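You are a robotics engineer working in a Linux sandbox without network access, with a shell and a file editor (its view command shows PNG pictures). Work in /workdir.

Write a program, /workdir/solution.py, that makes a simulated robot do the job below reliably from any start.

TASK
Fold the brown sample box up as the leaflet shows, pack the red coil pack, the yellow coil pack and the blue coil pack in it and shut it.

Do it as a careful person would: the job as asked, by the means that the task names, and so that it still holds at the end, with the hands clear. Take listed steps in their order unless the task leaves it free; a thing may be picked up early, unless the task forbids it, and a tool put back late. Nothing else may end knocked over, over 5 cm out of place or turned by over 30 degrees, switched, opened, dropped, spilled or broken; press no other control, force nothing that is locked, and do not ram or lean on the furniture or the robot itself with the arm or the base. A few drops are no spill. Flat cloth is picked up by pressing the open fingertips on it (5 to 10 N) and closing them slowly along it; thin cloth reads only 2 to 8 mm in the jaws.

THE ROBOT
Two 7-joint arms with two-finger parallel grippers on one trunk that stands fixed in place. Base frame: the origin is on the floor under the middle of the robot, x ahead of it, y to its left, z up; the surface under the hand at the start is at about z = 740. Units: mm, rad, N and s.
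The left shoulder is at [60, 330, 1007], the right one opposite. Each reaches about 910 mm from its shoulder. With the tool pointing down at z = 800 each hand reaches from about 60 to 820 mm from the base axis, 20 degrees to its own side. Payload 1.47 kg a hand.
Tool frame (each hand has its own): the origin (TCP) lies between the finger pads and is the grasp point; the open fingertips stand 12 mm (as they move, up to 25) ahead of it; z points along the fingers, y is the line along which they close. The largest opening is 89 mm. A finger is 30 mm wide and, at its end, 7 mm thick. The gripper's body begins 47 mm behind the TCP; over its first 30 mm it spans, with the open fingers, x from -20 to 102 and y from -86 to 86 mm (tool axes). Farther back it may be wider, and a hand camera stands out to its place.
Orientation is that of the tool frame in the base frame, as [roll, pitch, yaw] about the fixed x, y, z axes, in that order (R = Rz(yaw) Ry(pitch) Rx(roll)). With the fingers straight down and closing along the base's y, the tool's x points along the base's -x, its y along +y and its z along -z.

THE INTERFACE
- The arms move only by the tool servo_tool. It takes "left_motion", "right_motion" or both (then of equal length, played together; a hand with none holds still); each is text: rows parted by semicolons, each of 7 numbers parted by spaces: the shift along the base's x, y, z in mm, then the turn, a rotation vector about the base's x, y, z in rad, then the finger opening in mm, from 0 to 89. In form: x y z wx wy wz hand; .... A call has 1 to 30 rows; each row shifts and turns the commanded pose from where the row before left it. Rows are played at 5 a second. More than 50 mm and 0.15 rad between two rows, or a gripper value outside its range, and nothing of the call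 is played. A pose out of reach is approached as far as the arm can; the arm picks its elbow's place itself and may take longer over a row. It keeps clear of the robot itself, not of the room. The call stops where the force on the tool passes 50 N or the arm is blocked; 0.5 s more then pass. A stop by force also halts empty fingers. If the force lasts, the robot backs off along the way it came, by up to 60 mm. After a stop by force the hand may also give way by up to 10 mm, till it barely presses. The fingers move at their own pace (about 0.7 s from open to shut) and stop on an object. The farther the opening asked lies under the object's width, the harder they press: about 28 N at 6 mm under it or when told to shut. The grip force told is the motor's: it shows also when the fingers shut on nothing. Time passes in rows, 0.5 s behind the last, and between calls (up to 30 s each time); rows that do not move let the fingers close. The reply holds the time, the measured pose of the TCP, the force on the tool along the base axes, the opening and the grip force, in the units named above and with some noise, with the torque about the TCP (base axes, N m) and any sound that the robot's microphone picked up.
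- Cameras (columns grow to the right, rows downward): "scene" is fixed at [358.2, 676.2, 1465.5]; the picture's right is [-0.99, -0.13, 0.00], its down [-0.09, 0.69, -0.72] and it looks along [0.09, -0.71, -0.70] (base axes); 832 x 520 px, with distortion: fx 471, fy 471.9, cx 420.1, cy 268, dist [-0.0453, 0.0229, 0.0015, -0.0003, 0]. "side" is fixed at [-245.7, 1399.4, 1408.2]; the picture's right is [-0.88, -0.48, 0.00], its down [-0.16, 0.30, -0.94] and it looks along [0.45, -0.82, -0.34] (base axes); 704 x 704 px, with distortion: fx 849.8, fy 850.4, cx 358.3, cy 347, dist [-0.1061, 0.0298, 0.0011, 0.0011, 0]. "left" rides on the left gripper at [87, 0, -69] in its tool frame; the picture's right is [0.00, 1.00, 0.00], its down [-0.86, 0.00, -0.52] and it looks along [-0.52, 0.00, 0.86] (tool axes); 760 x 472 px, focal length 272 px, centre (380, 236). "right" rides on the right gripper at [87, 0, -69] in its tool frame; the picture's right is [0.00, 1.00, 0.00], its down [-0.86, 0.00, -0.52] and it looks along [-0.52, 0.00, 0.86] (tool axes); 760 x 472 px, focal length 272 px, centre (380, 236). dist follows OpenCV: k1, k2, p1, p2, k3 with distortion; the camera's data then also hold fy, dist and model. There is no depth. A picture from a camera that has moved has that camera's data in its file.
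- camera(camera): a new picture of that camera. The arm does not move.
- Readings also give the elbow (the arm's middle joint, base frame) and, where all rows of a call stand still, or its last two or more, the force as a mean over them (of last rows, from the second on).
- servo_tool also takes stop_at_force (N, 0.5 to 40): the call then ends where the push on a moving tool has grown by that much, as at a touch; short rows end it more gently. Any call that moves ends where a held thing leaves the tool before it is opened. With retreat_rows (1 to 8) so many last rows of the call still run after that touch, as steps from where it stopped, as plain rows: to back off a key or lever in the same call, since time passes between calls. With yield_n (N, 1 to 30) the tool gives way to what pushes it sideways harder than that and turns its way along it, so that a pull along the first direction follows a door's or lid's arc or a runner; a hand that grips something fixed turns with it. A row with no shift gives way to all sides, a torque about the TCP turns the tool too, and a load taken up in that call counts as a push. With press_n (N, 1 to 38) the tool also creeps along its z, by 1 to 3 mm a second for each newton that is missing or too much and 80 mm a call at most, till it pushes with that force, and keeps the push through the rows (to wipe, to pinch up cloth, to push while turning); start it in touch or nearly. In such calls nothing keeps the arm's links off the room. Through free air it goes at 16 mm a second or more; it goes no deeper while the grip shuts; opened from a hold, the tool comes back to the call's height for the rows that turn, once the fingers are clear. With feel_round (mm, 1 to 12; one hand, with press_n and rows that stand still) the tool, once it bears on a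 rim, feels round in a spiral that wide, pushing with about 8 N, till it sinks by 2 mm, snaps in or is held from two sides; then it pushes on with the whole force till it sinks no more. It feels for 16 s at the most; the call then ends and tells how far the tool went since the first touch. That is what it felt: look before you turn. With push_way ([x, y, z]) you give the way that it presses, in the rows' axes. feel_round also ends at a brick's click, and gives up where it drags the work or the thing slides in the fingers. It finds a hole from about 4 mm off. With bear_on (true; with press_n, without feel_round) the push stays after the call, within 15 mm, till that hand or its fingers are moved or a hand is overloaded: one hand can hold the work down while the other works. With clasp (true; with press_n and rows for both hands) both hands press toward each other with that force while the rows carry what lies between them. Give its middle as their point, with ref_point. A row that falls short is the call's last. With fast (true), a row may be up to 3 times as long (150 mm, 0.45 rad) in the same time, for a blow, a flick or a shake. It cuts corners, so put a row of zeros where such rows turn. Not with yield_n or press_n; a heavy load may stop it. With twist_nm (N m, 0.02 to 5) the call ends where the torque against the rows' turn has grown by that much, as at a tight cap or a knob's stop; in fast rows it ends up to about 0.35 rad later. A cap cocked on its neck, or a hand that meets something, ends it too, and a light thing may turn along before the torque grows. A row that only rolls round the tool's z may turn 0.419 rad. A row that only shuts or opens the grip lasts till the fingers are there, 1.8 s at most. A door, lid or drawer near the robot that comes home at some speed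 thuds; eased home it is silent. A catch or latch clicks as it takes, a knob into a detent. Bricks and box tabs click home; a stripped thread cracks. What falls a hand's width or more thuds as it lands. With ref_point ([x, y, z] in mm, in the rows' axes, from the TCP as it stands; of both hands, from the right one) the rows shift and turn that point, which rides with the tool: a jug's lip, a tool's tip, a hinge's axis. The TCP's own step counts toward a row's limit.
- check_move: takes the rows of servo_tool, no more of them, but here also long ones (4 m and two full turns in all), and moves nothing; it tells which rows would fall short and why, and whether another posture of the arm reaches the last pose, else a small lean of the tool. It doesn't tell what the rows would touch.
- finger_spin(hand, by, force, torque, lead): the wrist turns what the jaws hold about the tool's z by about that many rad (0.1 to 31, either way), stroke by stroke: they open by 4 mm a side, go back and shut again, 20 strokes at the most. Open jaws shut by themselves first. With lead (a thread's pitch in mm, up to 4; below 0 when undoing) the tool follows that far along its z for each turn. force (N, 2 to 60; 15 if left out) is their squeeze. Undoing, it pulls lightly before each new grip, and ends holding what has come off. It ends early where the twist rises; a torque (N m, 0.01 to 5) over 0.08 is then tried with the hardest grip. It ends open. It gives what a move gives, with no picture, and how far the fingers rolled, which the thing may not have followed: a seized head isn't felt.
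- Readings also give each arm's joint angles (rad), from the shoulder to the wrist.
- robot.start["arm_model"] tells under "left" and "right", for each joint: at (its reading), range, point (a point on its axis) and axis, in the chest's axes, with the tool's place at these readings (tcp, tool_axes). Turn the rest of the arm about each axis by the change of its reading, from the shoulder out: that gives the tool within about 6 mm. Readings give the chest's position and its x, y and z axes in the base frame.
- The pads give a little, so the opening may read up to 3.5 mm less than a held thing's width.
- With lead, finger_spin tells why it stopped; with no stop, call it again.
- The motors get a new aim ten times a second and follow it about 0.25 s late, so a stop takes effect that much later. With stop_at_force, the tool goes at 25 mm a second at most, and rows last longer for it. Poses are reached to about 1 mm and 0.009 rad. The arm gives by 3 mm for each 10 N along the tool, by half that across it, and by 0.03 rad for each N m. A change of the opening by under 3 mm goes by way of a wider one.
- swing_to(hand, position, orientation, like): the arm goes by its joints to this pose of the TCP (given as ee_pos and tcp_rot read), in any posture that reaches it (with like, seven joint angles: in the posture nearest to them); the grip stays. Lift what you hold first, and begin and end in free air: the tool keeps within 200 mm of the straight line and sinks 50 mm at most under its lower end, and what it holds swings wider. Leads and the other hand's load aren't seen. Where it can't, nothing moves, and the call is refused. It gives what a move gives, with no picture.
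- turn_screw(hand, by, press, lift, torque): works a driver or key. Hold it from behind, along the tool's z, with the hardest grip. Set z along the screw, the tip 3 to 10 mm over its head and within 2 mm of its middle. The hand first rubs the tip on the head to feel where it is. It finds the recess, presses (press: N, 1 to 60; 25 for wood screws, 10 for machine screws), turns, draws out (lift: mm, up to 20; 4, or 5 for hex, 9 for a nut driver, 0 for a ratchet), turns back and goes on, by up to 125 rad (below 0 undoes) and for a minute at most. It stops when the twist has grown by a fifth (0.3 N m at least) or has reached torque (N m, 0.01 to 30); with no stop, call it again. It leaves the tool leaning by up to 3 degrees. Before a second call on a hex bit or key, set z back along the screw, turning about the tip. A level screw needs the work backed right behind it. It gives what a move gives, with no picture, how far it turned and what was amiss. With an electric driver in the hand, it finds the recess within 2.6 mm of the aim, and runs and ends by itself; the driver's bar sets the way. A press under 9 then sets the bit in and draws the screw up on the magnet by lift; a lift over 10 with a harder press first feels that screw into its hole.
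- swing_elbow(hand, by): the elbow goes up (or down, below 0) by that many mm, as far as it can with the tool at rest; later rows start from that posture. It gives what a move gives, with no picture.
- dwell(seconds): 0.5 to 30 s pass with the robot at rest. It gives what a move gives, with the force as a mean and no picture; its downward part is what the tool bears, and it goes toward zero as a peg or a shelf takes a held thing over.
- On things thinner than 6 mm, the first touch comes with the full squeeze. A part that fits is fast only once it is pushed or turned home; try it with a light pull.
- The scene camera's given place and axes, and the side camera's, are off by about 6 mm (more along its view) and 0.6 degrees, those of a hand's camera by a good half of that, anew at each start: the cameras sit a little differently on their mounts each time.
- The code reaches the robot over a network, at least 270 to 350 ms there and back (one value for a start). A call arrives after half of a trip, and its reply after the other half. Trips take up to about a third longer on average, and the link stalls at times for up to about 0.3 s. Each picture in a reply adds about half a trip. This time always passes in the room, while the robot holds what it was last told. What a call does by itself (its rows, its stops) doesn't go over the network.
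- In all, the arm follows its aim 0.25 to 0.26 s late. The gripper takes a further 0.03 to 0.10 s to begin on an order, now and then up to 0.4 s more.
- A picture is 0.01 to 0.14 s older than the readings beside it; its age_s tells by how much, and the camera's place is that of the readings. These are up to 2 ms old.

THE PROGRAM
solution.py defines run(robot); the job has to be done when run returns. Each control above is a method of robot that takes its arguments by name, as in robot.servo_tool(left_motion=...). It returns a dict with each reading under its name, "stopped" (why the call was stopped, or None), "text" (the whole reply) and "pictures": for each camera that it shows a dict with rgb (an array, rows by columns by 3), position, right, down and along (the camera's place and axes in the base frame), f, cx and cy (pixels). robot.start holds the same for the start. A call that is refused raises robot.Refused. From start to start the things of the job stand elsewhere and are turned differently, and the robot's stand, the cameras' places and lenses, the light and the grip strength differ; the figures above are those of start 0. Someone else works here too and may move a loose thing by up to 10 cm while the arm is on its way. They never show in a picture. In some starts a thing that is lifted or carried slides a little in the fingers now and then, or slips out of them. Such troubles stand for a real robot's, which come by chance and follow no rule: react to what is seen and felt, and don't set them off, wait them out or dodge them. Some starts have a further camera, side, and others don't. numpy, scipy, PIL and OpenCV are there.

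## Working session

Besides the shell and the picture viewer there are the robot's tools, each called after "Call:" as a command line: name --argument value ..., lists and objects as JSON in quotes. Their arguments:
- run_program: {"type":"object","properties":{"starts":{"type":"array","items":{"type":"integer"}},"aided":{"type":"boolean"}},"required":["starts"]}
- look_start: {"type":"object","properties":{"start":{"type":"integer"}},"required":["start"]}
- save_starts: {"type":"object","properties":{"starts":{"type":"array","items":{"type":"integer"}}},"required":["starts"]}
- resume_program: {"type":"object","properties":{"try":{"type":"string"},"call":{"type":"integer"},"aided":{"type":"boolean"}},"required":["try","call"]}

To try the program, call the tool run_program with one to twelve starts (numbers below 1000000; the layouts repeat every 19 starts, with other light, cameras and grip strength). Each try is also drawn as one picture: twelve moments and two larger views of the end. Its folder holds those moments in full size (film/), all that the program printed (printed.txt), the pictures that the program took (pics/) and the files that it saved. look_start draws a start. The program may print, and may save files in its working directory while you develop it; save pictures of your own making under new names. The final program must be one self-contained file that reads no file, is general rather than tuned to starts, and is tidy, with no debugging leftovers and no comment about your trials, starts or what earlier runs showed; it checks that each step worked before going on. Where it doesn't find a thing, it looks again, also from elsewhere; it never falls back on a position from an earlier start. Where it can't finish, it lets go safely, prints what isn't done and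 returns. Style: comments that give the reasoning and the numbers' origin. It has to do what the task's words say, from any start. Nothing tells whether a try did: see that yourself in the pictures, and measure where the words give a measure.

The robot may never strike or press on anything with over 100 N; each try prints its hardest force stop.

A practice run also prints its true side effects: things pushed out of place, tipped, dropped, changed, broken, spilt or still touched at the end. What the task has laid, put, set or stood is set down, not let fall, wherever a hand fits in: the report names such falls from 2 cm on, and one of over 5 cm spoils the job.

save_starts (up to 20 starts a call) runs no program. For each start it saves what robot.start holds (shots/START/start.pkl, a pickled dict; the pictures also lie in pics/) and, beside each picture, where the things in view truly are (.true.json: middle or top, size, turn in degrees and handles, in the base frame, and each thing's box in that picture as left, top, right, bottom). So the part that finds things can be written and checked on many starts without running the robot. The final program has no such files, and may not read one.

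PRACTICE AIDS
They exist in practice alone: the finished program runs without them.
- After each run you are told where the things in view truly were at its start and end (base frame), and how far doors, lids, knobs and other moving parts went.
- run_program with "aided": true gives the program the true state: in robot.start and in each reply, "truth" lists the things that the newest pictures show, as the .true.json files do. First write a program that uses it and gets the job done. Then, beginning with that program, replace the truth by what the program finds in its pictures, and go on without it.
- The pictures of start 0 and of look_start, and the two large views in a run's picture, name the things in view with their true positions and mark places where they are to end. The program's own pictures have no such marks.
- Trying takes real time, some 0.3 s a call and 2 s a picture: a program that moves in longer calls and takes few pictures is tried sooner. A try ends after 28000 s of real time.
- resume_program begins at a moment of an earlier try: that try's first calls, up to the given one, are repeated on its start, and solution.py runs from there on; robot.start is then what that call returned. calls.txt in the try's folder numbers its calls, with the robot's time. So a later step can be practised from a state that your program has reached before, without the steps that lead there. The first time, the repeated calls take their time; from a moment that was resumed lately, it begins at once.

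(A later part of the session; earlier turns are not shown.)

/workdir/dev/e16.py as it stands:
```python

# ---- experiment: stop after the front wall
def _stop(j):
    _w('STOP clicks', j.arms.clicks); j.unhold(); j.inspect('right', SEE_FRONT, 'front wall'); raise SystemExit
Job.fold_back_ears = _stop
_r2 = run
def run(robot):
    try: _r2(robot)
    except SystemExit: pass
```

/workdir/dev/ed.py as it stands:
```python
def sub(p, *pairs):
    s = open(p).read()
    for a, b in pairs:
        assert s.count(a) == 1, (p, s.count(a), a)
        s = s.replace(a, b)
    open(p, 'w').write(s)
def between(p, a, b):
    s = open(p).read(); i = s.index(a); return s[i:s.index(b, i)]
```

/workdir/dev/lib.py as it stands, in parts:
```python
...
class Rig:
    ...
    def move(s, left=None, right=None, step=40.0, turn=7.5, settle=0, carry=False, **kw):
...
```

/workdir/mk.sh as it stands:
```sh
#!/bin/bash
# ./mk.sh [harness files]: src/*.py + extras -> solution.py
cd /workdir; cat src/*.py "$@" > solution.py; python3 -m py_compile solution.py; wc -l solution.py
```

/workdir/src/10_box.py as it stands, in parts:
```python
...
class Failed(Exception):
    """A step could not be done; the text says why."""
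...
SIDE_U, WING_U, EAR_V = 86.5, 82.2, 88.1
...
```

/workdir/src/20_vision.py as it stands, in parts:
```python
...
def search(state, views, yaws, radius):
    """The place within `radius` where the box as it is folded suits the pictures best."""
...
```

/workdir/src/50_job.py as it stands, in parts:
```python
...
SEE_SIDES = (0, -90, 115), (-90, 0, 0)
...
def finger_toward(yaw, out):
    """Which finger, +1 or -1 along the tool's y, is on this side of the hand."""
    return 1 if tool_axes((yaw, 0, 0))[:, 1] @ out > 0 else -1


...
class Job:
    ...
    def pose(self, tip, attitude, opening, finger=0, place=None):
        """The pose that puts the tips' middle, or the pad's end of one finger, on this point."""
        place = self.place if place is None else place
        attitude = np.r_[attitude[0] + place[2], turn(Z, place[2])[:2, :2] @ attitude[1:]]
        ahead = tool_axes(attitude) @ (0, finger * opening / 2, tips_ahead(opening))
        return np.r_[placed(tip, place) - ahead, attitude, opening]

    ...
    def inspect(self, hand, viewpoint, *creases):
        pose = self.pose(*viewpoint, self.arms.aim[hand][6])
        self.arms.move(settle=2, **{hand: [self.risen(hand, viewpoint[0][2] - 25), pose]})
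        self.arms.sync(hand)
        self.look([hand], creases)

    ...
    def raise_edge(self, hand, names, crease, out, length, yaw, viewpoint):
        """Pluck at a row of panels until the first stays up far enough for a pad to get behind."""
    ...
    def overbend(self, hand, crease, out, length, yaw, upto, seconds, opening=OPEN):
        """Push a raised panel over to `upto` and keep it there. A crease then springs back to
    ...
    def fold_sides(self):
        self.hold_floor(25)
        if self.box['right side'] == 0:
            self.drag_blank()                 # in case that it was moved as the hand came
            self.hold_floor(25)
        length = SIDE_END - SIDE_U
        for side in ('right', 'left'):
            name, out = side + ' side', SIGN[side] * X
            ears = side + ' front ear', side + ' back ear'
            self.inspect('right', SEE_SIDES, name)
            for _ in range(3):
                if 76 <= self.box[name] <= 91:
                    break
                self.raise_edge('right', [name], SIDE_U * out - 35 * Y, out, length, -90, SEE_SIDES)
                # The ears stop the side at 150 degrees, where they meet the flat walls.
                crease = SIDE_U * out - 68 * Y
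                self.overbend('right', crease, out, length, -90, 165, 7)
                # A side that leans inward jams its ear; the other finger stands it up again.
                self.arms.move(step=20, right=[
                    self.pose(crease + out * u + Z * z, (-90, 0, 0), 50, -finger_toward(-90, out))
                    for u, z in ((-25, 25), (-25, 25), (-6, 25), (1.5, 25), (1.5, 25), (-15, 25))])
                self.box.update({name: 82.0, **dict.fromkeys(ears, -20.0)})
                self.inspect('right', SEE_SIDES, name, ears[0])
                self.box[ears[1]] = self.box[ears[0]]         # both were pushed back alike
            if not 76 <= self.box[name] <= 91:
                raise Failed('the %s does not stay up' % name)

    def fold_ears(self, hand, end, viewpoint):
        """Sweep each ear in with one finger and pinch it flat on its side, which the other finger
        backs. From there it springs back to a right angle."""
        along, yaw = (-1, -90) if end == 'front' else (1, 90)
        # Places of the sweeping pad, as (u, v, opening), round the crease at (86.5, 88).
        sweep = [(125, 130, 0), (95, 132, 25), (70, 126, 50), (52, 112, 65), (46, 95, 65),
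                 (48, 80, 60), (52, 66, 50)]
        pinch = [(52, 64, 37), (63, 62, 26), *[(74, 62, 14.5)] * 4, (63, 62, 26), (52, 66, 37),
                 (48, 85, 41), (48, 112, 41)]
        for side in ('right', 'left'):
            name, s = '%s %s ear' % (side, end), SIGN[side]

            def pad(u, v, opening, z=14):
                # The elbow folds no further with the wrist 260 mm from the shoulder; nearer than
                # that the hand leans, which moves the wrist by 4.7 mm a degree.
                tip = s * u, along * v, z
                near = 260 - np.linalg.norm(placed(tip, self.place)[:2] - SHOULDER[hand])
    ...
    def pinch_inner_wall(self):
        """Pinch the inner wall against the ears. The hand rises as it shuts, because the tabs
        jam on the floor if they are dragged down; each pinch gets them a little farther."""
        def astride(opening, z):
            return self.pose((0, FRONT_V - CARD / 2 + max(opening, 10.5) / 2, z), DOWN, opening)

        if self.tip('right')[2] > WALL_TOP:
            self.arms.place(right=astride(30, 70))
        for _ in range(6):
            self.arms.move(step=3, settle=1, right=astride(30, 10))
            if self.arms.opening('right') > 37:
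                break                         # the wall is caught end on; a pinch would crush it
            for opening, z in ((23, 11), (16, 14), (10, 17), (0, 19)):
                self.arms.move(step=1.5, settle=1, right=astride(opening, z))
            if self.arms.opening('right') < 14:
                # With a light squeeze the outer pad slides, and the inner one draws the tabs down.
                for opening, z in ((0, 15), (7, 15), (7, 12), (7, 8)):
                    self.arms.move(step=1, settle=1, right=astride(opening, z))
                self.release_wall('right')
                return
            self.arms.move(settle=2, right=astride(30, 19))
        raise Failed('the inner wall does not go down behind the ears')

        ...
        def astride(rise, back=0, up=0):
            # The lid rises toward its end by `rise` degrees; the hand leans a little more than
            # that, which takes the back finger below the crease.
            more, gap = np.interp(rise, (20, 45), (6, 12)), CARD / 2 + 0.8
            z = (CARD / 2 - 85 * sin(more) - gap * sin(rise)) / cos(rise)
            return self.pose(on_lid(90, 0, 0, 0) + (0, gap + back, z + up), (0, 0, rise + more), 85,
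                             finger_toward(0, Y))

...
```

Call:
run_program --starts '[615,619]' --aided true

```text
start 615: the program ran to its end; ended at 727 s after 380 calls; force stops 0; side effects: none; picture: runs/054_start615/film.png
truly, at the start (base frame, mm): brown sample box middle [439.0, 64.0, 741.0], turned -12.0 degrees; red coil pack middle [600.0, -359.0, 757.0], turned -2.0 degrees; brown sample box inside top [439.0, 66.0, 743.0], turned -12.0 degrees; yellow coil pack middle [606.0, -293.0, 757.0], turned -7.0 degrees; blue coil pack middle [611.0, -228.0, 757.0], turned -3.0 degrees; brown sample box left side middle [330.0, 86.0, 741.0], turned to 0.0 degrees (shut 90.0, open 0.0); brown sample box front wall middle [415.0, -50.0, 741.0], turned to -0.0 degrees (shut 90.0, open 0.0); brown sample box left front ear middle [307.0, -29.0, 741.0], turned to -0.0 degrees (shut 90.0, open 0.0); brown sample box wall top middle [410.0, -76.0, 741.0], turned to -0.0 degrees (shut 90.0, open 0.0); brown sample box inner wall middle [404.0, -103.0, 741.0], turned to 0.0 degrees (shut 90.0, open 0.0); brown sample box back wall middle [462.0, 177.0, 741.0], turned to -0.0 degrees (shut 90.0, open 0.0); brown sample box left back ear middle [354.0, 199.0, 741.0], turned to 0.0 degrees (shut 90.0, open 0.0); brown sample box right side middle [547.0, 41.0, 741.0], turned to 0.0 degrees (shut 90.0, open 0.0); brown sample box right front ear middle [523.0, -74.0, 741.0], turned to -0.0 degrees (shut 90.0, open 0.0); box leaflet middle [694.0, 94.0, 873.0], turned -96.0 degrees; brown sample box right back ear middle [570.0, 154.0, 741.0], turned to 0.0 degrees (shut 90.0, open 0.0)
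truly, at the end (base frame, mm): brown sample box middle [384.0, 145.0, 741.0], turned -2.0 degrees; red coil pack middle [600.0, -359.0, 757.0], turned -2.0 degrees; brown sample box inside top [384.0, 146.0, 743.0], turned -2.0 degrees; yellow coil pack middle [606.0, -293.0, 757.0], turned -7.0 degrees; blue coil pack middle [611.0, -228.0, 757.0], turned -3.0 degrees; brown sample box lid flap middle [394.0, 477.0, 741.0], turned to 0.0 degrees (shut 90.0, open 0.0); brown sample box lid middle [391.0, 371.0, 742.0], turned to -0.2 degrees (shut 90.0, open 0.0); brown sample box wall top middle [381.0, 24.0, 783.0], turned to 34.1 degrees (shut 90.0, open 0.0); brown sample box inner wall middle [381.0, 45.0, 795.0], turned to 72.1 degrees (shut 90.0, open 0.0); brown sample box left lid wing middle [290.0, 377.0, 742.0], turned to -0.0 degrees (shut 90.0, open 0.0); brown sample box right lid wing middle [492.0, 371.0, 742.0], turned to -0.0 degrees (shut 90.0, open 0.0); brown sample box front wall middle [381.0, 38.0, 761.0], turned to 52.2 degrees (shut 90.0, open 0.0); brown sample box left front ear middle [321.0, 56.0, 768.0], turned to 84.3 degrees (shut 90.0, open 0.0); brown sample box right front ear middle [441.0, 52.0, 767.0], turned to 84.4 degrees (shut 90.0, open 0.0); sample board middle [606.0, -293.0, 743.0], turned -4.0 degrees; brown sample box left back ear middle [296.0, 263.0, 765.0], turned to -5.5 degrees (shut 90.0, open 0.0)
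truly, parts that move: brown sample box left side turns from 90 (shut) to 0 (open) degrees: 0 at the start, 0 to 142.5 on the way, 84.2 at the end; brown sample box front wall turns from 90 (shut) to 0 (open) degrees: -0 at the start, -0.1 to 91.5 on the way, 52.2 at the end; brown sample box left front ear turns from 90 (shut) to 0 (open) degrees: -0 at the start, -17.9 to 139 on the way, 84.3 at the end; brown sample box wall top turns from 90 (shut) to 0 (open) degrees: -0 at the start, -0 to 60.4 on the way, 34.1 at the end; brown sample box inner wall turns from 90 (shut) to 0 (open) degrees: 0 at the start, 0 to 121.5 on the way, 72.1 at the end; brown sample box back wall turns from 90 (shut) to 0 (open) degrees: -0 at the start, -0 to 2 on the way, 0.2 at the end; brown sample box left back ear turns from 90 (shut) to 0 (open) degrees: 0 at the start, -17.8 to 0.2 on the way, -5.5 at the end; brown sample box right side turns from 90 (shut) to 0 (open) degrees: 0 at the start, 0 to 145.9 on the way, 86.1 at the end
Could not fold the front wall up and roll it over: the rolled front wall springs open again.
Could not fold the front wall up and roll it over: the rolled front wall springs open again.
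Could not fold the front wall up and roll it over: the rolled front wall springs open again.
Could not fold the front wall up and roll it over: the rolled front wall springs open again.
Not done: fold the front wall up and roll it over; fold the back ears in; fold the back wall up; fold the wings and the flap; lay the tray down; pack the red coil pack; pack the yellow coil pack; pack the blue coil pack; swing the lid over; shut the box.
t=727 fw=52 iw=72 lbe=-6 lfe=84 rfe=84 wt=34

start 619: the program ran to its end; ended at 725 s after 366 calls; force stops 0; side effects: none; picture: runs/054_start619/film.png
truly, at the start (base frame, mm): brown sample box middle [488.0, 240.0, 741.0], turned 33.0 degrees; red coil pack middle [402.0, -134.0, 757.0], turned -123.0 degrees; brown sample box inside top [487.0, 242.0, 743.0], turned 33.0 degrees; yellow coil pack middle [456.0, -172.0, 757.0], turned -128.0 degrees; blue coil pack middle [510.0, -210.0, 757.0], turned -124.0 degrees; sample board middle [456.0, -172.0, 743.0], turned -125.0 degrees; brown sample box left side middle [395.0, 180.0, 741.0], turned to 0.0 degrees (shut 90.0, open 0.0); brown sample box left front ear middle [458.0, 82.0, 741.0], turned to -0.0 degrees (shut 90.0, open 0.0); brown sample box front wall middle [551.0, 143.0, 741.0], turned to -0.0 degrees (shut 90.0, open 0.0); brown sample box left back ear middle [333.0, 277.0, 741.0], turned to 0.0 degrees (shut 90.0, open 0.0); brown sample box wall top middle [565.0, 120.0, 741.0], turned to -0.0 degrees (shut 90.0, open 0.0); brown sample box back wall middle [425.0, 338.0, 741.0], turned to -0.0 degrees (shut 90.0, open 0.0); brown sample box inner wall middle [580.0, 97.0, 741.0], turned to 0.0 degrees (shut 90.0, open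 0.0); brown sample box right side middle [581.0, 300.0, 741.0], turned to 0.0 degrees (shut 90.0, open 0.0); brown sample box right front ear middle [644.0, 201.0, 741.0], turned to -0.0 degrees (shut 90.0, open 0.0); brown sample box right back ear middle [519.0, 397.0, 741.0], turned to 0.0 degrees (shut 90.0, open 0.0)
truly, at the end (base frame, mm): brown sample box middle [416.0, 180.0, 741.0], turned -2.0 degrees; red coil pack middle [402.0, -134.0, 757.0], turned -123.0 degrees; brown sample box inside top [416.0, 182.0, 743.0], turned -2.0 degrees; yellow coil pack middle [456.0, -172.0, 757.0], turned -128.0 degrees; blue coil pack middle [510.0, -210.0, 757.0], turned -124.0 degrees; sample board middle [456.0, -172.0, 743.0], turned -125.0 degrees; brown sample box lid flap middle [426.0, 512.0, 742.0], turned to 0.0 degrees (shut 90.0, open 0.0); brown sample box lid middle [423.0, 406.0, 742.0], turned to -0.2 degrees (shut 90.0, open 0.0); brown sample box wall top middle [412.0, 59.0, 783.0], turned to 33.9 degrees (shut 90.0, open 0.0); brown sample box inner wall middle [413.0, 81.0, 795.0], turned to 71.4 degrees (shut 90.0, open 0.0); brown sample box left lid wing middle [322.0, 412.0, 742.0], turned to -0.0 degrees (shut 90.0, open 0.0); brown sample box right lid wing middle [523.0, 406.0, 742.0], turned to -0.0 degrees (shut 90.0, open 0.0); brown sample box front wall middle [413.0, 74.0, 761.0], turned to 52.7 degrees (shut 90.0, open 0.0); brown sample box left front ear middle [354.0, 91.0, 768.0], turned to 85.6 degrees (shut 90.0, open 0.0); brown sample box right front ear middle [473.0, 88.0, 768.0], turned to 85.1 degrees (shut 90.0, open 0.0); brown sample box left back ear middle [328.0, 298.0, 765.0], turned to -6.5 degrees (shut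 90.0, open 0.0)
truly, parts that move: brown sample box left side turns from 90 (shut) to 0 (open) degrees: 0 at the start, 0 to 142.9 on the way, 84.4 at the end; brown sample box left front ear turns from 90 (shut) to 0 (open) degrees: -0 at the start, -19 to 136.6 on the way, 85.6 at the end; brown sample box front wall turns from 90 (shut) to 0 (open) degrees: -0 at the start, -0.1 to 91.7 on the way, 52.7 at the end; brown sample box left back ear turns from 90 (shut) to 0 (open) degrees: 0 at the start, -19 to 0.2 on the way, -6.5 at the end; brown sample box wall top turns from 90 (shut) to 0 (open) degrees: -0 at the start, -0 to 60.2 on the way, 33.9 at the end; brown sample box back wall turns from 90 (shut) to 0 (open) degrees: -0 at the start, -0 to 1.7 on the way, 0.1 at the end; brown sample box inner wall turns from 90 (shut) to 0 (open) degrees: 0 at the start, 0 to 121.4 on the way, 71.4 at the end; brown sample box right side turns from 90 (shut) to 0 (open) degrees: 0 at the start, 0 to 144.5 on the way, 85.3 at the end
Could not fold the front wall up and roll it over: the finger has slipped off the inner wall.
Could not fold the front wall up and roll it over: the rolled front wall springs open again.
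Could not fold the front wall up and roll it over: the rolled front wall springs open again.
Could not fold the front wall up and roll it over: the rolled front wall springs open again.
Not done: fold the front wall up and roll it over; fold the back ears in; fold the back wall up; fold the wings and the flap; lay the tray down; pack the red coil pack; pack the yellow coil pack; pack the blue coil pack; swing the lid over; shut the box.
t=725 fw=53 iw=71 lbe=-6 lfe=86 rfe=85 wt=34
```

```bash
cd /workdir && cat > dev/fw2.sh <<'E'
#!/bin/bash
# front wall lines of a log, with sides and front ears
sed -e 's/J\[[^]]*\]//g' runs/$1/log.txt | grep -E "$2" | sed -e 's/l([^)]*) F([^)]*) o-\?0  r/r/' -e 's/[lr]be=[-0-9]*//g' -e 's/stopped in row [0-9]* (right hand): the force on the tool changed by as much as was asked/STOP/' -e 's/; the commanded pose.*//' -e 's/stopped in row [0-9]* (right hand): the held thing.*/LEFT/' -e 's/_inner_wall//' -e 's/_wall_top//' -e 's/:[0-9]\{4\}//' | awk '{ $2=""; print }' | cut -c1-140
E
chmod +x dev/fw2.sh; dev/fw2.sh 054_start615 "crease_wall|turn_inner|pinch_inner|press_wall|FAIL|LOOK.*fw=" | sed -n 4,42p
```

```text
LOOK  t311 r (379.5 144.1 -0.5) (180, 1) err u-0.0 v0.6 yaw-0.5 fw=43.3 | fw=40 iw=14 lfe=84 ls=83 rfe=84 rs=85 wt=6
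165  crease r(1.5,-165.4,121.0) F(0.4,0.4,0.5) o50 | fw=40 iw=14 lfe=84 ls=83 rfe=84 rs=85 wt=6
166  crease r(0.5,-165.6,55.7) F(0.4,-0.3,0.5) o50 | fw=40 iw=14 lfe=84 ls=83 rfe=84 rs=85 wt=6
167  crease r(0.3,-164.1,55.1) F(0.4,-0.7,-0.1) o50 | fw=40 iw=14 lfe=84 ls=83 rfe=84 rs=85 wt=6
168  crease r(-0.3,-165.5,54.5) F(-0.2,-0.0,0.2) o50 | fw=40 iw=14 lfe=84 ls=83 rfe=84 rs=85 wt=6
169  crease r(1.4,-67.4,89.7) F(-0.4,-1.1,-0.6) o50 | fw=79 iw=16 lfe=88 ls=83 rfe=88 rs=84 wt=9
170  crease r(0.5,-40.0,80.1) F(0.4,-2.3,2.3) o50 | fw=91 iw=27 lfe=92 ls=83 rfe=93 rs=84 wt=17
171  crease r(0.3,-24.8,54.4) F(-0.8,-2.1,6.5) o51 | fw=92 iw=39 lfe=100 ls=83 rfe=103 rs=84 wt=50
172  crease r(0.8,-24.5,47.1) F(-0.7,-4.1,11.1) o51 | fw=91 iw=63 lfe=98 ls=83 rfe=101 rs=84 wt=41
173  crease r(0.8,-29.0,35.7) F(0.9,0.3,3.4) o50 | fw=91 iw=74 lfe=94 ls=85 rfe=94 rs=85 wt=50
174  crease r(0.8,-29.1,35.4) F(1.8,1.2,4.1) o50 | fw=91 iw=74 lfe=94 ls=85 rfe=94 rs=85 wt=50
175  crease r(0.2,-121.7,90.0) F(-0.5,0.1,0.7) o89 | fw=52 iw=42 lfe=84 ls=84 rfe=84 rs=85 wt=27
176  turn_down r(1.0,-133.5,99.9) F(-0.6,0.3,-0.1) o89 | fw=52 iw=42 lfe=84 ls=84 rfe=84 rs=85 wt=27
177  turn_down r(-0.3,-109.6,55.9) F(-0.6,-0.0,0.0) o89 | fw=52 iw=42 lfe=84 ls=84 rfe=84 rs=85 wt=27
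178  turn_down r(0.8,-107.9,57.3) F(0.1,0.5,-0.1) o89 | fw=52 iw=42 lfe=84 ls=84 rfe=84 rs=85 wt=27
179  turn_down r(-0.2,-108.9,57.2) F(-0.0,0.4,1.1) o89 | fw=52 iw=42 lfe=84 ls=84 rfe=84 rs=85 wt=27
180  turn_down r(1.4,-61.6,71.5) F(-0.6,-2.8,-1.7) o89 | fw=89 iw=42 lfe=90 ls=83 rfe=89 rs=84 wt=27
181  turn_down r(1.1,-74.7,59.4) F(0.0,-1.6,0.0) o50 | fw=90 iw=42 lfe=91 ls=83 rfe=91 rs=84 wt=27
182  turn_down r(0.3,-74.1,53.6) F(-0.8,-1.5,0.7) o46 | fw=89 iw=46 lfe=90 ls=83 rfe=90 rs=84 wt=30
183  turn_down r(0.6,-72.5,47.5) F(0.5,-0.4,1.5) o46 | fw=89 iw=54 lfe=91 ls=83 rfe=90 rs=84 wt=36
184  turn_down r(-0.1,-71.0,40.4) F(-1.7,-0.4,1.1) o46 | fw=89 iw=62 lfe=92 ls=83 rfe=92 rs=84 wt=41
185  turn_down r(1.0,-71.9,35.0) F(-0.6,-0.9,3.3) o42 | fw=91 iw=71 lfe=94 ls=84 rfe=94 rs=84 wt=43
186  turn_down r(1.8,-73.8,30.4) F(-0.3,-0.8,1.4) o40 | fw=89 iw=82 lfe=91 ls=84 rfe=91 rs=84 wt=43 ! LEFT
187  turn_down r(1.5,-72.7,28.5) F(0.9,-3.7,5.2) o40 | fw=91 iw=82 lfe=93 ls=84 rfe=93 rs=84 wt=43
188  turn_down r(0.6,-74.4,20.7) F(-2.3,-5.2,6.3) o37 | fw=91 iw=96 lfe=92 ls=85 rfe=92 rs=85 wt=42
189  turn_down r(0.9,-77.5,18.3) F(0.1,-5.9,7.3) o31 | fw=91 iw=102 lfe=92 ls=86 rfe=92 rs=86 wt=43
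190  pinch r(0.9,-78.0,12.8) F(0.6,-4.3,5.1) o31 | fw=90 iw=105 lfe=92 ls=86 rfe=92 rs=86 wt=45
191  pinch r(0.8,-81.4,10.5) F(0.6,-0.6,0.2) o24 | fw=89 iw=112 lfe=90 ls=87 rfe=90 rs=87 wt=47
192  pinch r(0.8,-85.4,12.6) F(2.9,-0.7,0.7) o15 | bw=1 fw=90 iw=122 lfe=90 ls=87 rfe=90 rs=87 wt=49
193  pinch r(0.4,-87.0,15.3) F(3.6,0.5,-0.3) o12 | bw=2 fw=90 iw=122 lfe=90 ls=88 rfe=90 rs=88 wt=53
194  pinch r(-0.2,-88.3,16.5) F(4.0,-0.1,-0.1) o10 | bw=2 fw=91 iw=121 lfe=90 ls=88 rfe=90 rs=88 wt=58
195  pinch r(-0.2,-88.7,12.5) F(1.5,-1.7,0.0) o10 | bw=1 fw=90 iw=120 lfe=90 ls=88 rfe=90 rs=88 wt=59
196  pinch r(-0.2,-88.3,12.7) F(1.5,-2.5,0.1) o10 | bw=1 fw=90 iw=120 lfe=90 ls=88 rfe=90 rs=88 wt=59
197  pinch r(-0.4,-88.7,10.7) F(-0.6,-3.7,0.1) o10 | fw=90 iw=120 lfe=90 ls=88 rfe=90 rs=88 wt=59
198  pinch r(-0.4,-88.5,10.7) F(-1.6,-6.7,6.7) o10 | fw=90 iw=119 lfe=90 ls=88 rfe=90 rs=88 wt=59
LOOK  t381 r (379.1 145.4 -0.8) (169, 20) err u-0.5 v2.9 yaw0.2 fw=48.4 | fw=52 iw=71 lfe=84 ls=84 rfe=84 rs=86 wt=33
FAILED  rolled front wall springs open again
LOOK  t403 rl (379.0 142.5 -0.9) (320, 6) err u-0.6 v-0.1 yaw0.1 fw=53.8 wt=14.8 iw=88.3 | fw=52 iw=71 lfe=84 ls=84 rfe=84 rs=86 wt=33
LOOK  t416 r (379.2 145.0 -0.9) (172, 0) err u-1.2 v2.4 yaw0.1 fw=52.9 wt=14.2 iw=88.6 | fw=52 iw=71 lfe=84 ls=84 rfe=84 rs=86 wt=33
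```

```bash
cd /workdir && for r in 051_start615 051_start619 054_start615 054_start619 041_start307 041_start304 035_start13 035_start0; do echo == $r; sed -e 's/J\[[^]]*\]//g' runs/$r/log.txt | grep -E "overbend.*[lr]s=1[0-9][0-9]" | sed -e 's/l([^)]*) F([^)]*) o-\?0  r/r/' | awk '{ $2=""; print }' | cut -c1-200; done; python3 - <<'E'
import glob,re, numpy as np
E={'ls':[], 'rs':[]}
for f in sorted(glob.glob('runs/0[3-5]*/log.txt')):
    for l in open(f):
        if l.startswith('LOOK') and '|' in l:
            a,b=l.split('|')[:2]
            for k in E:
                m,n=re.search(r'\b%s=([-\d.]+)'%k,a),re.search(r'\b%s=([-\d.]+)'%k,b)
                if m and n and float(n.group(1))>70: E[k].append(float(m.group(1))-float(n.group(1)))
for k in E: print(k,len(E[k]),np.round(np.percentile(E[k],[0,5,50,95,100]),1))
E
```

```text
== 051_start615
69  overbend:1119 r(13.2,-68.7,23.2) F(4.6,-4.8,14.6) o89 | rbe=-16 rfe=-16 rs=143
70  overbend:1120 r(11.3,-68.7,21.3) F(4.9,-3.6,12.2) o89 | rbe=-30 rfe=-30 rs=147
97  overbend:1119 r(-8.8,-66.6,23.2) F(-6.1,-4.9,15.7) o89 | lbe=-20 lfe=-20 ls=145 rbe=-13 rfe=-14 rs=87
98  overbend:1120 r(-7.5,-66.6,19.8) F(-2.7,-1.4,9.0) o89 | lbe=-46 lfe=-46 ls=151 rbe=-13 rfe=-14 rs=87
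== 051_start619
71  overbend:1119 r(14.1,-67.7,22.8) F(5.4,-3.7,13.3) o90 | rbe=-16 rfe=-16 rs=143
72  overbend:1120 r(12.3,-67.6,21.0) F(4.4,-3.8,11.2) o90 | rbe=-28 rfe=-28 rs=147
100  overbend:1119 r(-9.8,-63.8,22.1) F(-9.4,-6.6,16.5) o89 | lbe=-23 lfe=-23 ls=146 rbe=-13 rfe=-13 rs=86
101  overbend:1120 r(-6.9,-63.8,18.5) F(-3.5,-1.6,8.4) o89 | lbe=-56 lfe=-56 ls=154 rbe=-13 rfe=-13 rs=86
== 054_start615
68  overbend:1119 r(13.3,-68.2,24.1) F(5.9,-4.4,10.8) o89 | rbe=-14 rfe=-14 rs=142
69  overbend:1120 r(11.5,-68.1,22.3) F(5.3,-4.8,8.8) o89 | rbe=-27 rfe=-27 rs=146
97  overbend:1119 r(-11.9,-67.4,25.1) F(-6.3,-1.7,9.1) o89 | lbe=-11 lfe=-11 ls=140 rbe=-12 rfe=-12 rs=86
98  overbend:1120 r(-11.0,-67.3,24.2) F(-3.7,-1.4,7.4) o89 | lbe=-18 lfe=-18 ls=142 rbe=-12 rfe=-12 rs=86
== 054_start619
71  overbend:1119 r(13.3,-67.0,24.7) F(3.4,-4.6,10.8) o89 | rbe=-12 rfe=-12 rs=141
72  overbend:1120 r(11.8,-66.9,23.1) F(2.7,-2.9,9.3) o89 | rbe=-23 rfe=-23 rs=144
100  overbend:1119 r(-10.6,-63.3,26.1) F(-5.1,-2.9,9.9) o89 | lbe=-12 lfe=-12 ls=141 rbe=-9 rfe=-9 rs=85
101  overbend:1120 r(-9.9,-63.3,25.4) F(-3.2,-1.7,7.7) o89 | lbe=-19 lfe=-19 ls=143 rbe=-9 rfe=-9 rs=85
== 041_start307
72  overbend:1090 r(15.5,-66.8,23.1) F(4.1,-1.7,12.7) o89 | rbe=-11 rfe=-11 rs=141
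73  overbend:1091 r(14.0,-66.7,21.0) F(3.7,-1.8,10.2) o89 | rbe=-25 rfe=-25 rs=145
101  overbend:1090 r(-9.9,-67.5,21.7) F(-10.3,-6.1,15.7) o89 | lbe=-23 lfe=-23 ls=146 rbe=-10 rfe=-10 rs=82
102  overbend:1091 r(-7.0,-67.7,18.0) F(-4.0,-1.2,7.7) o89 | lbe=-56 lfe=-56 ls=154 rbe=-10 rfe=-10 rs=82
== 041_start304
72  overbend:1090 r(15.5,-66.9,22.1) F(4.3,-1.3,12.6) o89 | rbe=-12 rfe=-12 rs=141
73  overbend:1091 r(13.7,-66.9,20.3) F(4.4,-1.1,10.2) o89 | rbe=-26 rfe=-26 rs=146
101  overbend:1090 r(-11.1,-67.1,22.2) F(-8.7,-3.7,16.3) o89 | lbe=-22 lfe=-22 ls=145 rbe=-11 rfe=-11 rs=81
102  overbend:1091 r(-8.2,-67.5,18.8) F(-2.5,-0.0,8.7) o89 | lbe=-54 lfe=-54 ls=153 rbe=-11 rfe=-11 rs=81
== 035_start13
68  overbend:1068 r(14.6,-66.9,23.3) F(4.7,-3.6,12.9) o89 | rbe=-15 rfe=-15 rs=143
69  overbend:1069 r(12.6,-66.8,21.2) F(4.1,-3.8,11.6) o89 | rbe=-28 rfe=-28 rs=147
101  overbend:1068 r(-9.0,-66.0,22.3) F(-6.6,-5.7,16.1) o89 | lbe=-21 lfe=-21 ls=145 rbe=-12 rfe=-12 rs=86
102  overbend:1069 r(-7.3,-66.0,19.0) F(-2.4,-1.5,11.0) o89 | lbe=-47 lfe=-48 ls=152 rbe=-12 rfe=-12 rs=86
== 035_start0
66  overbend:1068 r(15.0,-67.5,21.8) F(6.2,-3.8,13.3) o90 | rbe=-14 rfe=-14 rs=142
67  overbend:1069 r(12.7,-67.6,20.0) F(4.5,-2.9,11.3) o90 | rbe=-28 rfe=-28 rs=147
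88  overbend:1068 r(-12.1,-67.5,20.5) F(-10.2,-7.9,18.3) o89 | lbe=-26 lfe=-26 ls=147 rbe=-12 rfe=-12 rs=83
89  overbend:1069 r(-8.7,-67.9,15.7) F(-5.5,-2.4,6.9) o89 | lbe=-68 lfe=-68 ls=158 rbe=-12 rfe=-12 rs=83
ls 76 [0.1 0.3 0.9 1.5 1.5]
rs 76 [0.  0.2 0.8 1.6 1.9]
```

```bash
cd /workdir
python3 - <<'E'
exec(open('dev/ed.py').read())
p='src/50_job.py'
old=between(p,"            self.inspect('right', SEE_SIDES, name)\n            for _ in range(3):\n                if 76","    def fold_ears")
new='''            crease = SIDE_U * out - 68 * Y
            self.inspect('right', SEE_SIDES, name)
            # A side that leans out by 4 degrees holds its ear so high that the front wall's top
            # jams on it. From 140 degrees on the ears bear on the flat walls, and give way slowly.
            for upto in (168, 171, 174):
                if self.box[name] >= 90:
                    break
                self.raise_edge('right', [name], SIDE_U * out - 35 * Y, out, length, -90, SEE_SIDES)
                self.overbend('right', crease, out, length, -90, upto, 15)
                self.box.update({name: 90.0, **dict.fromkeys(ears, -30.0)})
                self.inspect('right', SEE_SIDES, name, ears[0])
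                self.box[ears[1]] = self.box[ears[0]]         # both were pushed back alike
            if self.box[name] < 87:
                raise Failed('the %s does not stay up' % name)
            # An ear scrapes on the floor as it swings in if its side leans inward. A crease stays
            # where it is put within 7 degrees, so the other finger sets the side back for now.
            for reach in (1.5, 4, 8):
                self.arms.move(step=20, right=[
                    self.pose(crease + out * u + Z * z, (-90, 0, 0), 50, -finger_toward(-90, out))
                    for u, z in ((-25, 70), (-25, 25), (-6, 25), (reach, 25), (reach, 25), (-15, 25))])
                self.box[name] = 86.0
                self.inspect('right', SEE_SIDES, name)
                if self.box[name] <= 91:
                    break
            else:
                raise Failed('the %s leans inward' % name)

'''
sub(p,(old,new),
("*[(74, 62, 14.5)] * 4","*[(75.5, 62, 13)] * 4"),
("(48, 85, 41), (48, 112, 41)]","(46.5, 85, 41), (46.5, 112, 41)]"),
("""                for opening, z in ((0, 15), (7, 15), (7, 12), (7, 8)):
                    self.arms.move(step=1, settle=1, right=astride(opening, z))
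""","""                self.arms.move(step=1, settle=2, right=[astride(0, 15), astride(7, 15)])
                for z in (10, 7, 4, 1):
                    self.arms.move(step=1, settle=1, stop_at_force=20, right=astride(7, z))
"""))
E
./mk.sh dev/harness.py dev/e16.py
cat > dev/sides.sh <<'E'
#!/bin/bash
sed -e 's/J\[[^]]*\]//g' runs/$1/log.txt | grep -E "overbend.*[lr]s=1[0-9][0-9]|LOOK.*(s=[89]|fw=).*\|" | sed -e 's/l([^)]*) F([^)]*) o-\?0  r/r/' -e 's/LOOK.*err/LOOK x/' -e 's/ yaw[-0-9.]*//' -e 's/[lr]be=[-0-9]*//g' | awk '{ $2=""; print }' | cut -c1-130
E
chmod +x dev/sides.sh
```

```text
1727 solution.py
```

Call:
run_program --starts '[615,619]' --aided true

```text
start 615: the program ran to its end; ended at 425 s after 220 calls; force stops 0; side effects: none; picture: runs/055_start615/film.png
truly, at the start (base frame, mm): brown sample box middle [439.0, 64.0, 741.0], turned -12.0 degrees; red coil pack middle [600.0, -359.0, 757.0], turned -2.0 degrees; brown sample box inside top [439.0, 66.0, 743.0], turned -12.0 degrees; yellow coil pack middle [606.0, -293.0, 757.0], turned -7.0 degrees; blue coil pack middle [611.0, -228.0, 757.0], turned -3.0 degrees; brown sample box left side middle [330.0, 86.0, 741.0], turned to 0.0 degrees (shut 90.0, open 0.0); brown sample box front wall middle [415.0, -50.0, 741.0], turned to -0.0 degrees (shut 90.0, open 0.0); brown sample box left front ear middle [307.0, -29.0, 741.0], turned to -0.0 degrees (shut 90.0, open 0.0); brown sample box wall top middle [410.0, -76.0, 741.0], turned to -0.0 degrees (shut 90.0, open 0.0); brown sample box inner wall middle [404.0, -103.0, 741.0], turned to 0.0 degrees (shut 90.0, open 0.0); brown sample box back wall middle [462.0, 177.0, 741.0], turned to -0.0 degrees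 (shut 90.0, open 0.0); brown sample box left back ear middle [354.0, 199.0, 741.0], turned to 0.0 degrees (shut 90.0, open 0.0); brown sample box right side middle [547.0, 41.0, 741.0], turned to 0.0 degrees (shut 90.0, open 0.0); brown sample box right front ear middle [523.0, -74.0, 741.0], turned to -0.0 degrees (shut 90.0, open 0.0); box leaflet middle [694.0, 94.0, 873.0], turned -96.0 degrees; brown sample box right back ear middle [570.0, 154.0, 741.0], turned to 0.0 degrees (shut 90.0, open 0.0)
truly, at the end (base frame, mm): brown sample box middle [380.0, 141.0, 741.0], turned -1.0 degrees; red coil pack middle [600.0, -359.0, 757.0], turned -2.0 degrees; brown sample box inside top [380.0, 143.0, 743.0], turned -1.0 degrees; yellow coil pack middle [606.0, -293.0, 757.0], turned -7.0 degrees; blue coil pack middle [611.0, -228.0, 757.0], turned -3.0 degrees; brown sample box back wall middle [382.0, 257.0, 742.0], turned to 0.1 degrees (shut 90.0, open 0.0); brown sample box left back ear middle [279.0, 253.0, 765.0], turned to -37.0 degrees (shut 90.0, open 0.0); brown sample box wall top middle [379.0, 53.0, 789.0], turned to 93.8 degrees (shut 90.0, open 0.0); brown sample box left side middle [294.0, 143.0, 766.0], turned to 90.0 degrees (shut 90.0, open 0.0); brown sample box right back ear middle [482.0, 252.0, 765.0], turned to -29.8 degrees (shut 90.0, open 0.0); brown sample box right side middle [467.0, 140.0, 766.0], turned to 90.0 degrees (shut 90.0, open 0.0); brown sample box front wall middle [379.0, 50.0, 766.0], turned to 89.4 degrees (shut 90.0, open 0.0); brown sample box inner wall middle [379.0, 57.0, 765.0], turned to 85.3 degrees (shut 90.0, open 0.0); brown sample box left front ear middle [322.0, 54.0, 766.0], turned to 89.6 degrees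 (shut 90.0, open 0.0); brown sample box right front ear middle [436.0, 52.0, 766.0], turned to 89.6 degrees (shut 90.0, open 0.0); brown sample box lid middle [383.0, 368.0, 742.0], turned to -0.1 degrees (shut 90.0, open 0.0)
truly, parts that move: brown sample box left side turns from 90 (shut) to 0 (open) degrees: 0 at the start, 0 to 157 on the way, 90 at the end; brown sample box front wall turns from 90 (shut) to 0 (open) degrees: -0 at the start, -0.1 to 90.5 on the way, 89.4 at the end; brown sample box left front ear turns from 90 (shut) to 0 (open) degrees: -0 at the start, -66.6 to 138.2 on the way, 89.6 at the end; brown sample box wall top turns from 90 (shut) to 0 (open) degrees: -0 at the start, -0 to 97.9 on the way, 93.8 at the end; brown sample box inner wall turns from 90 (shut) to 0 (open) degrees: 0 at the start, 0 to 100 on the way, 85.3 at the end; brown sample box back wall turns from 90 (shut) to 0 (open) degrees: -0 at the start, -0 to 1.1 on the way, 0.1 at the end; brown sample box left back ear turns from 90 (shut) to 0 (open) degrees: 0 at the start, -66.5 to 0.2 on the way, -37 at the end; brown sample box right side turns from 90 (shut) to 0 (open) degrees: 0 at the start, 0 to 154.5 on the way, 90 at the end

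start 619: the program ran to its end; ended at 495 s after 241 calls; force stops 0; side effects: none; picture: runs/055_start619/film.png
truly, at the start (base frame, mm): brown sample box middle [488.0, 240.0, 741.0], turned 33.0 degrees; red coil pack middle [402.0, -134.0, 757.0], turned -123.0 degrees; brown sample box inside top [487.0, 242.0, 743.0], turned 33.0 degrees; yellow coil pack middle [456.0, -172.0, 757.0], turned -128.0 degrees; blue coil pack middle [510.0, -210.0, 757.0], turned -124.0 degrees; sample board middle [456.0, -172.0, 743.0], turned -125.0 degrees; brown sample box left side middle [395.0, 180.0, 741.0], turned to 0.0 degrees (shut 90.0, open 0.0); brown sample box left front ear middle [458.0, 82.0, 741.0], turned to -0.0 degrees (shut 90.0, open 0.0); brown sample box front wall middle [551.0, 143.0, 741.0], turned to -0.0 degrees (shut 90.0, open 0.0); brown sample box left back ear middle [333.0, 277.0, 741.0], turned to 0.0 degrees (shut 90.0, open 0.0); brown sample box wall top middle [565.0, 120.0, 741.0], turned to -0.0 degrees (shut 90.0, open 0.0); brown sample box back wall middle [425.0, 338.0, 741.0], turned to -0.0 degrees (shut 90.0, open 0.0); brown sample box inner wall middle [580.0, 97.0, 741.0], turned to 0.0 degrees (shut 90.0, open 0.0); brown sample box right side middle [581.0, 300.0, 741.0], turned to 0.0 degrees (shut 90.0, open 0.0); brown sample box right front ear middle [644.0, 201.0, 741.0], turned to -0.0 degrees (shut 90.0, open 0.0); brown sample box right back ear middle [519.0, 397.0, 741.0], turned to 0.0 degrees (shut 90.0, open 0.0)
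truly, at the end (base frame, mm): brown sample box middle [411.0, 173.0, 741.0], turned -2.0 degrees; red coil pack middle [402.0, -134.0, 757.0], turned -123.0 degrees; brown sample box inside top [411.0, 175.0, 743.0], turned -2.0 degrees; yellow coil pack middle [456.0, -172.0, 757.0], turned -128.0 degrees; blue coil pack middle [510.0, -210.0, 757.0], turned -124.0 degrees; brown sample box back wall middle [415.0, 289.0, 742.0], turned to 0.0 degrees (shut 90.0, open 0.0); brown sample box left side middle [324.0, 176.0, 766.0], turned to 90.2 degrees (shut 90.0, open 0.0); brown sample box wall top middle [408.0, 85.0, 789.0], turned to 93.7 degrees (shut 90.0, open 0.0); brown sample box left back ear middle [311.0, 286.0, 766.0], turned to -38.4 degrees (shut 90.0, open 0.0); brown sample box right side middle [497.0, 170.0, 766.0], turned to 91.4 degrees (shut 90.0, open 0.0); brown sample box right back ear middle [517.0, 279.0, 766.0], turned to -38.2 degrees (shut 90.0, open 0.0); brown sample box front wall middle [408.0, 81.0, 766.0], turned to 89.4 degrees (shut 90.0, open 0.0); brown sample box inner wall middle [408.0, 89.0, 765.0], turned to 85.5 degrees (shut 90.0, open 0.0); brown sample box right front ear middle [465.0, 83.0, 765.0], turned to 89.6 degrees (shut 90.0, open 0.0); brown sample box left front ear middle [351.0, 87.0, 765.0], turned to 89.6 degrees (shut 90.0, open 0.0); brown sample box lid middle [418.0, 399.0, 742.0], turned to -0.0 degrees (shut 90.0, open 0.0)
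truly, parts that move: brown sample box left side turns from 90 (shut) to 0 (open) degrees: 0 at the start, 0 to 157.6 on the way, 90.2 at the end; brown sample box left front ear turns from 90 (shut) to 0 (open) degrees: -0 at the start, -68.6 to 142.8 on the way, 89.6 at the end; brown sample box front wall turns from 90 (shut) to 0 (open) degrees: -0 at the start, -0.1 to 90.6 on the way, 89.4 at the end; brown sample box left back ear turns from 90 (shut) to 0 (open) degrees: 0 at the start, -68.5 to 0.2 on the way, -38.4 at the end; brown sample box wall top turns from 90 (shut) to 0 (open) degrees: -0 at the start, -0 to 98.3 on the way, 93.7 at the end; brown sample box back wall turns from 90 (shut) to 0 (open) degrees: -0 at the start, -0 to 1.6 on the way, 0 at the end; brown sample box inner wall turns from 90 (shut) to 0 (open) degrees: 0 at the start, 0 to 109 on the way, 85.5 at the end; brown sample box right side turns from 90 (shut) to 0 (open) degrees: 0 at the start, 0 to 157.7 on the way, 91.4 at the end
```

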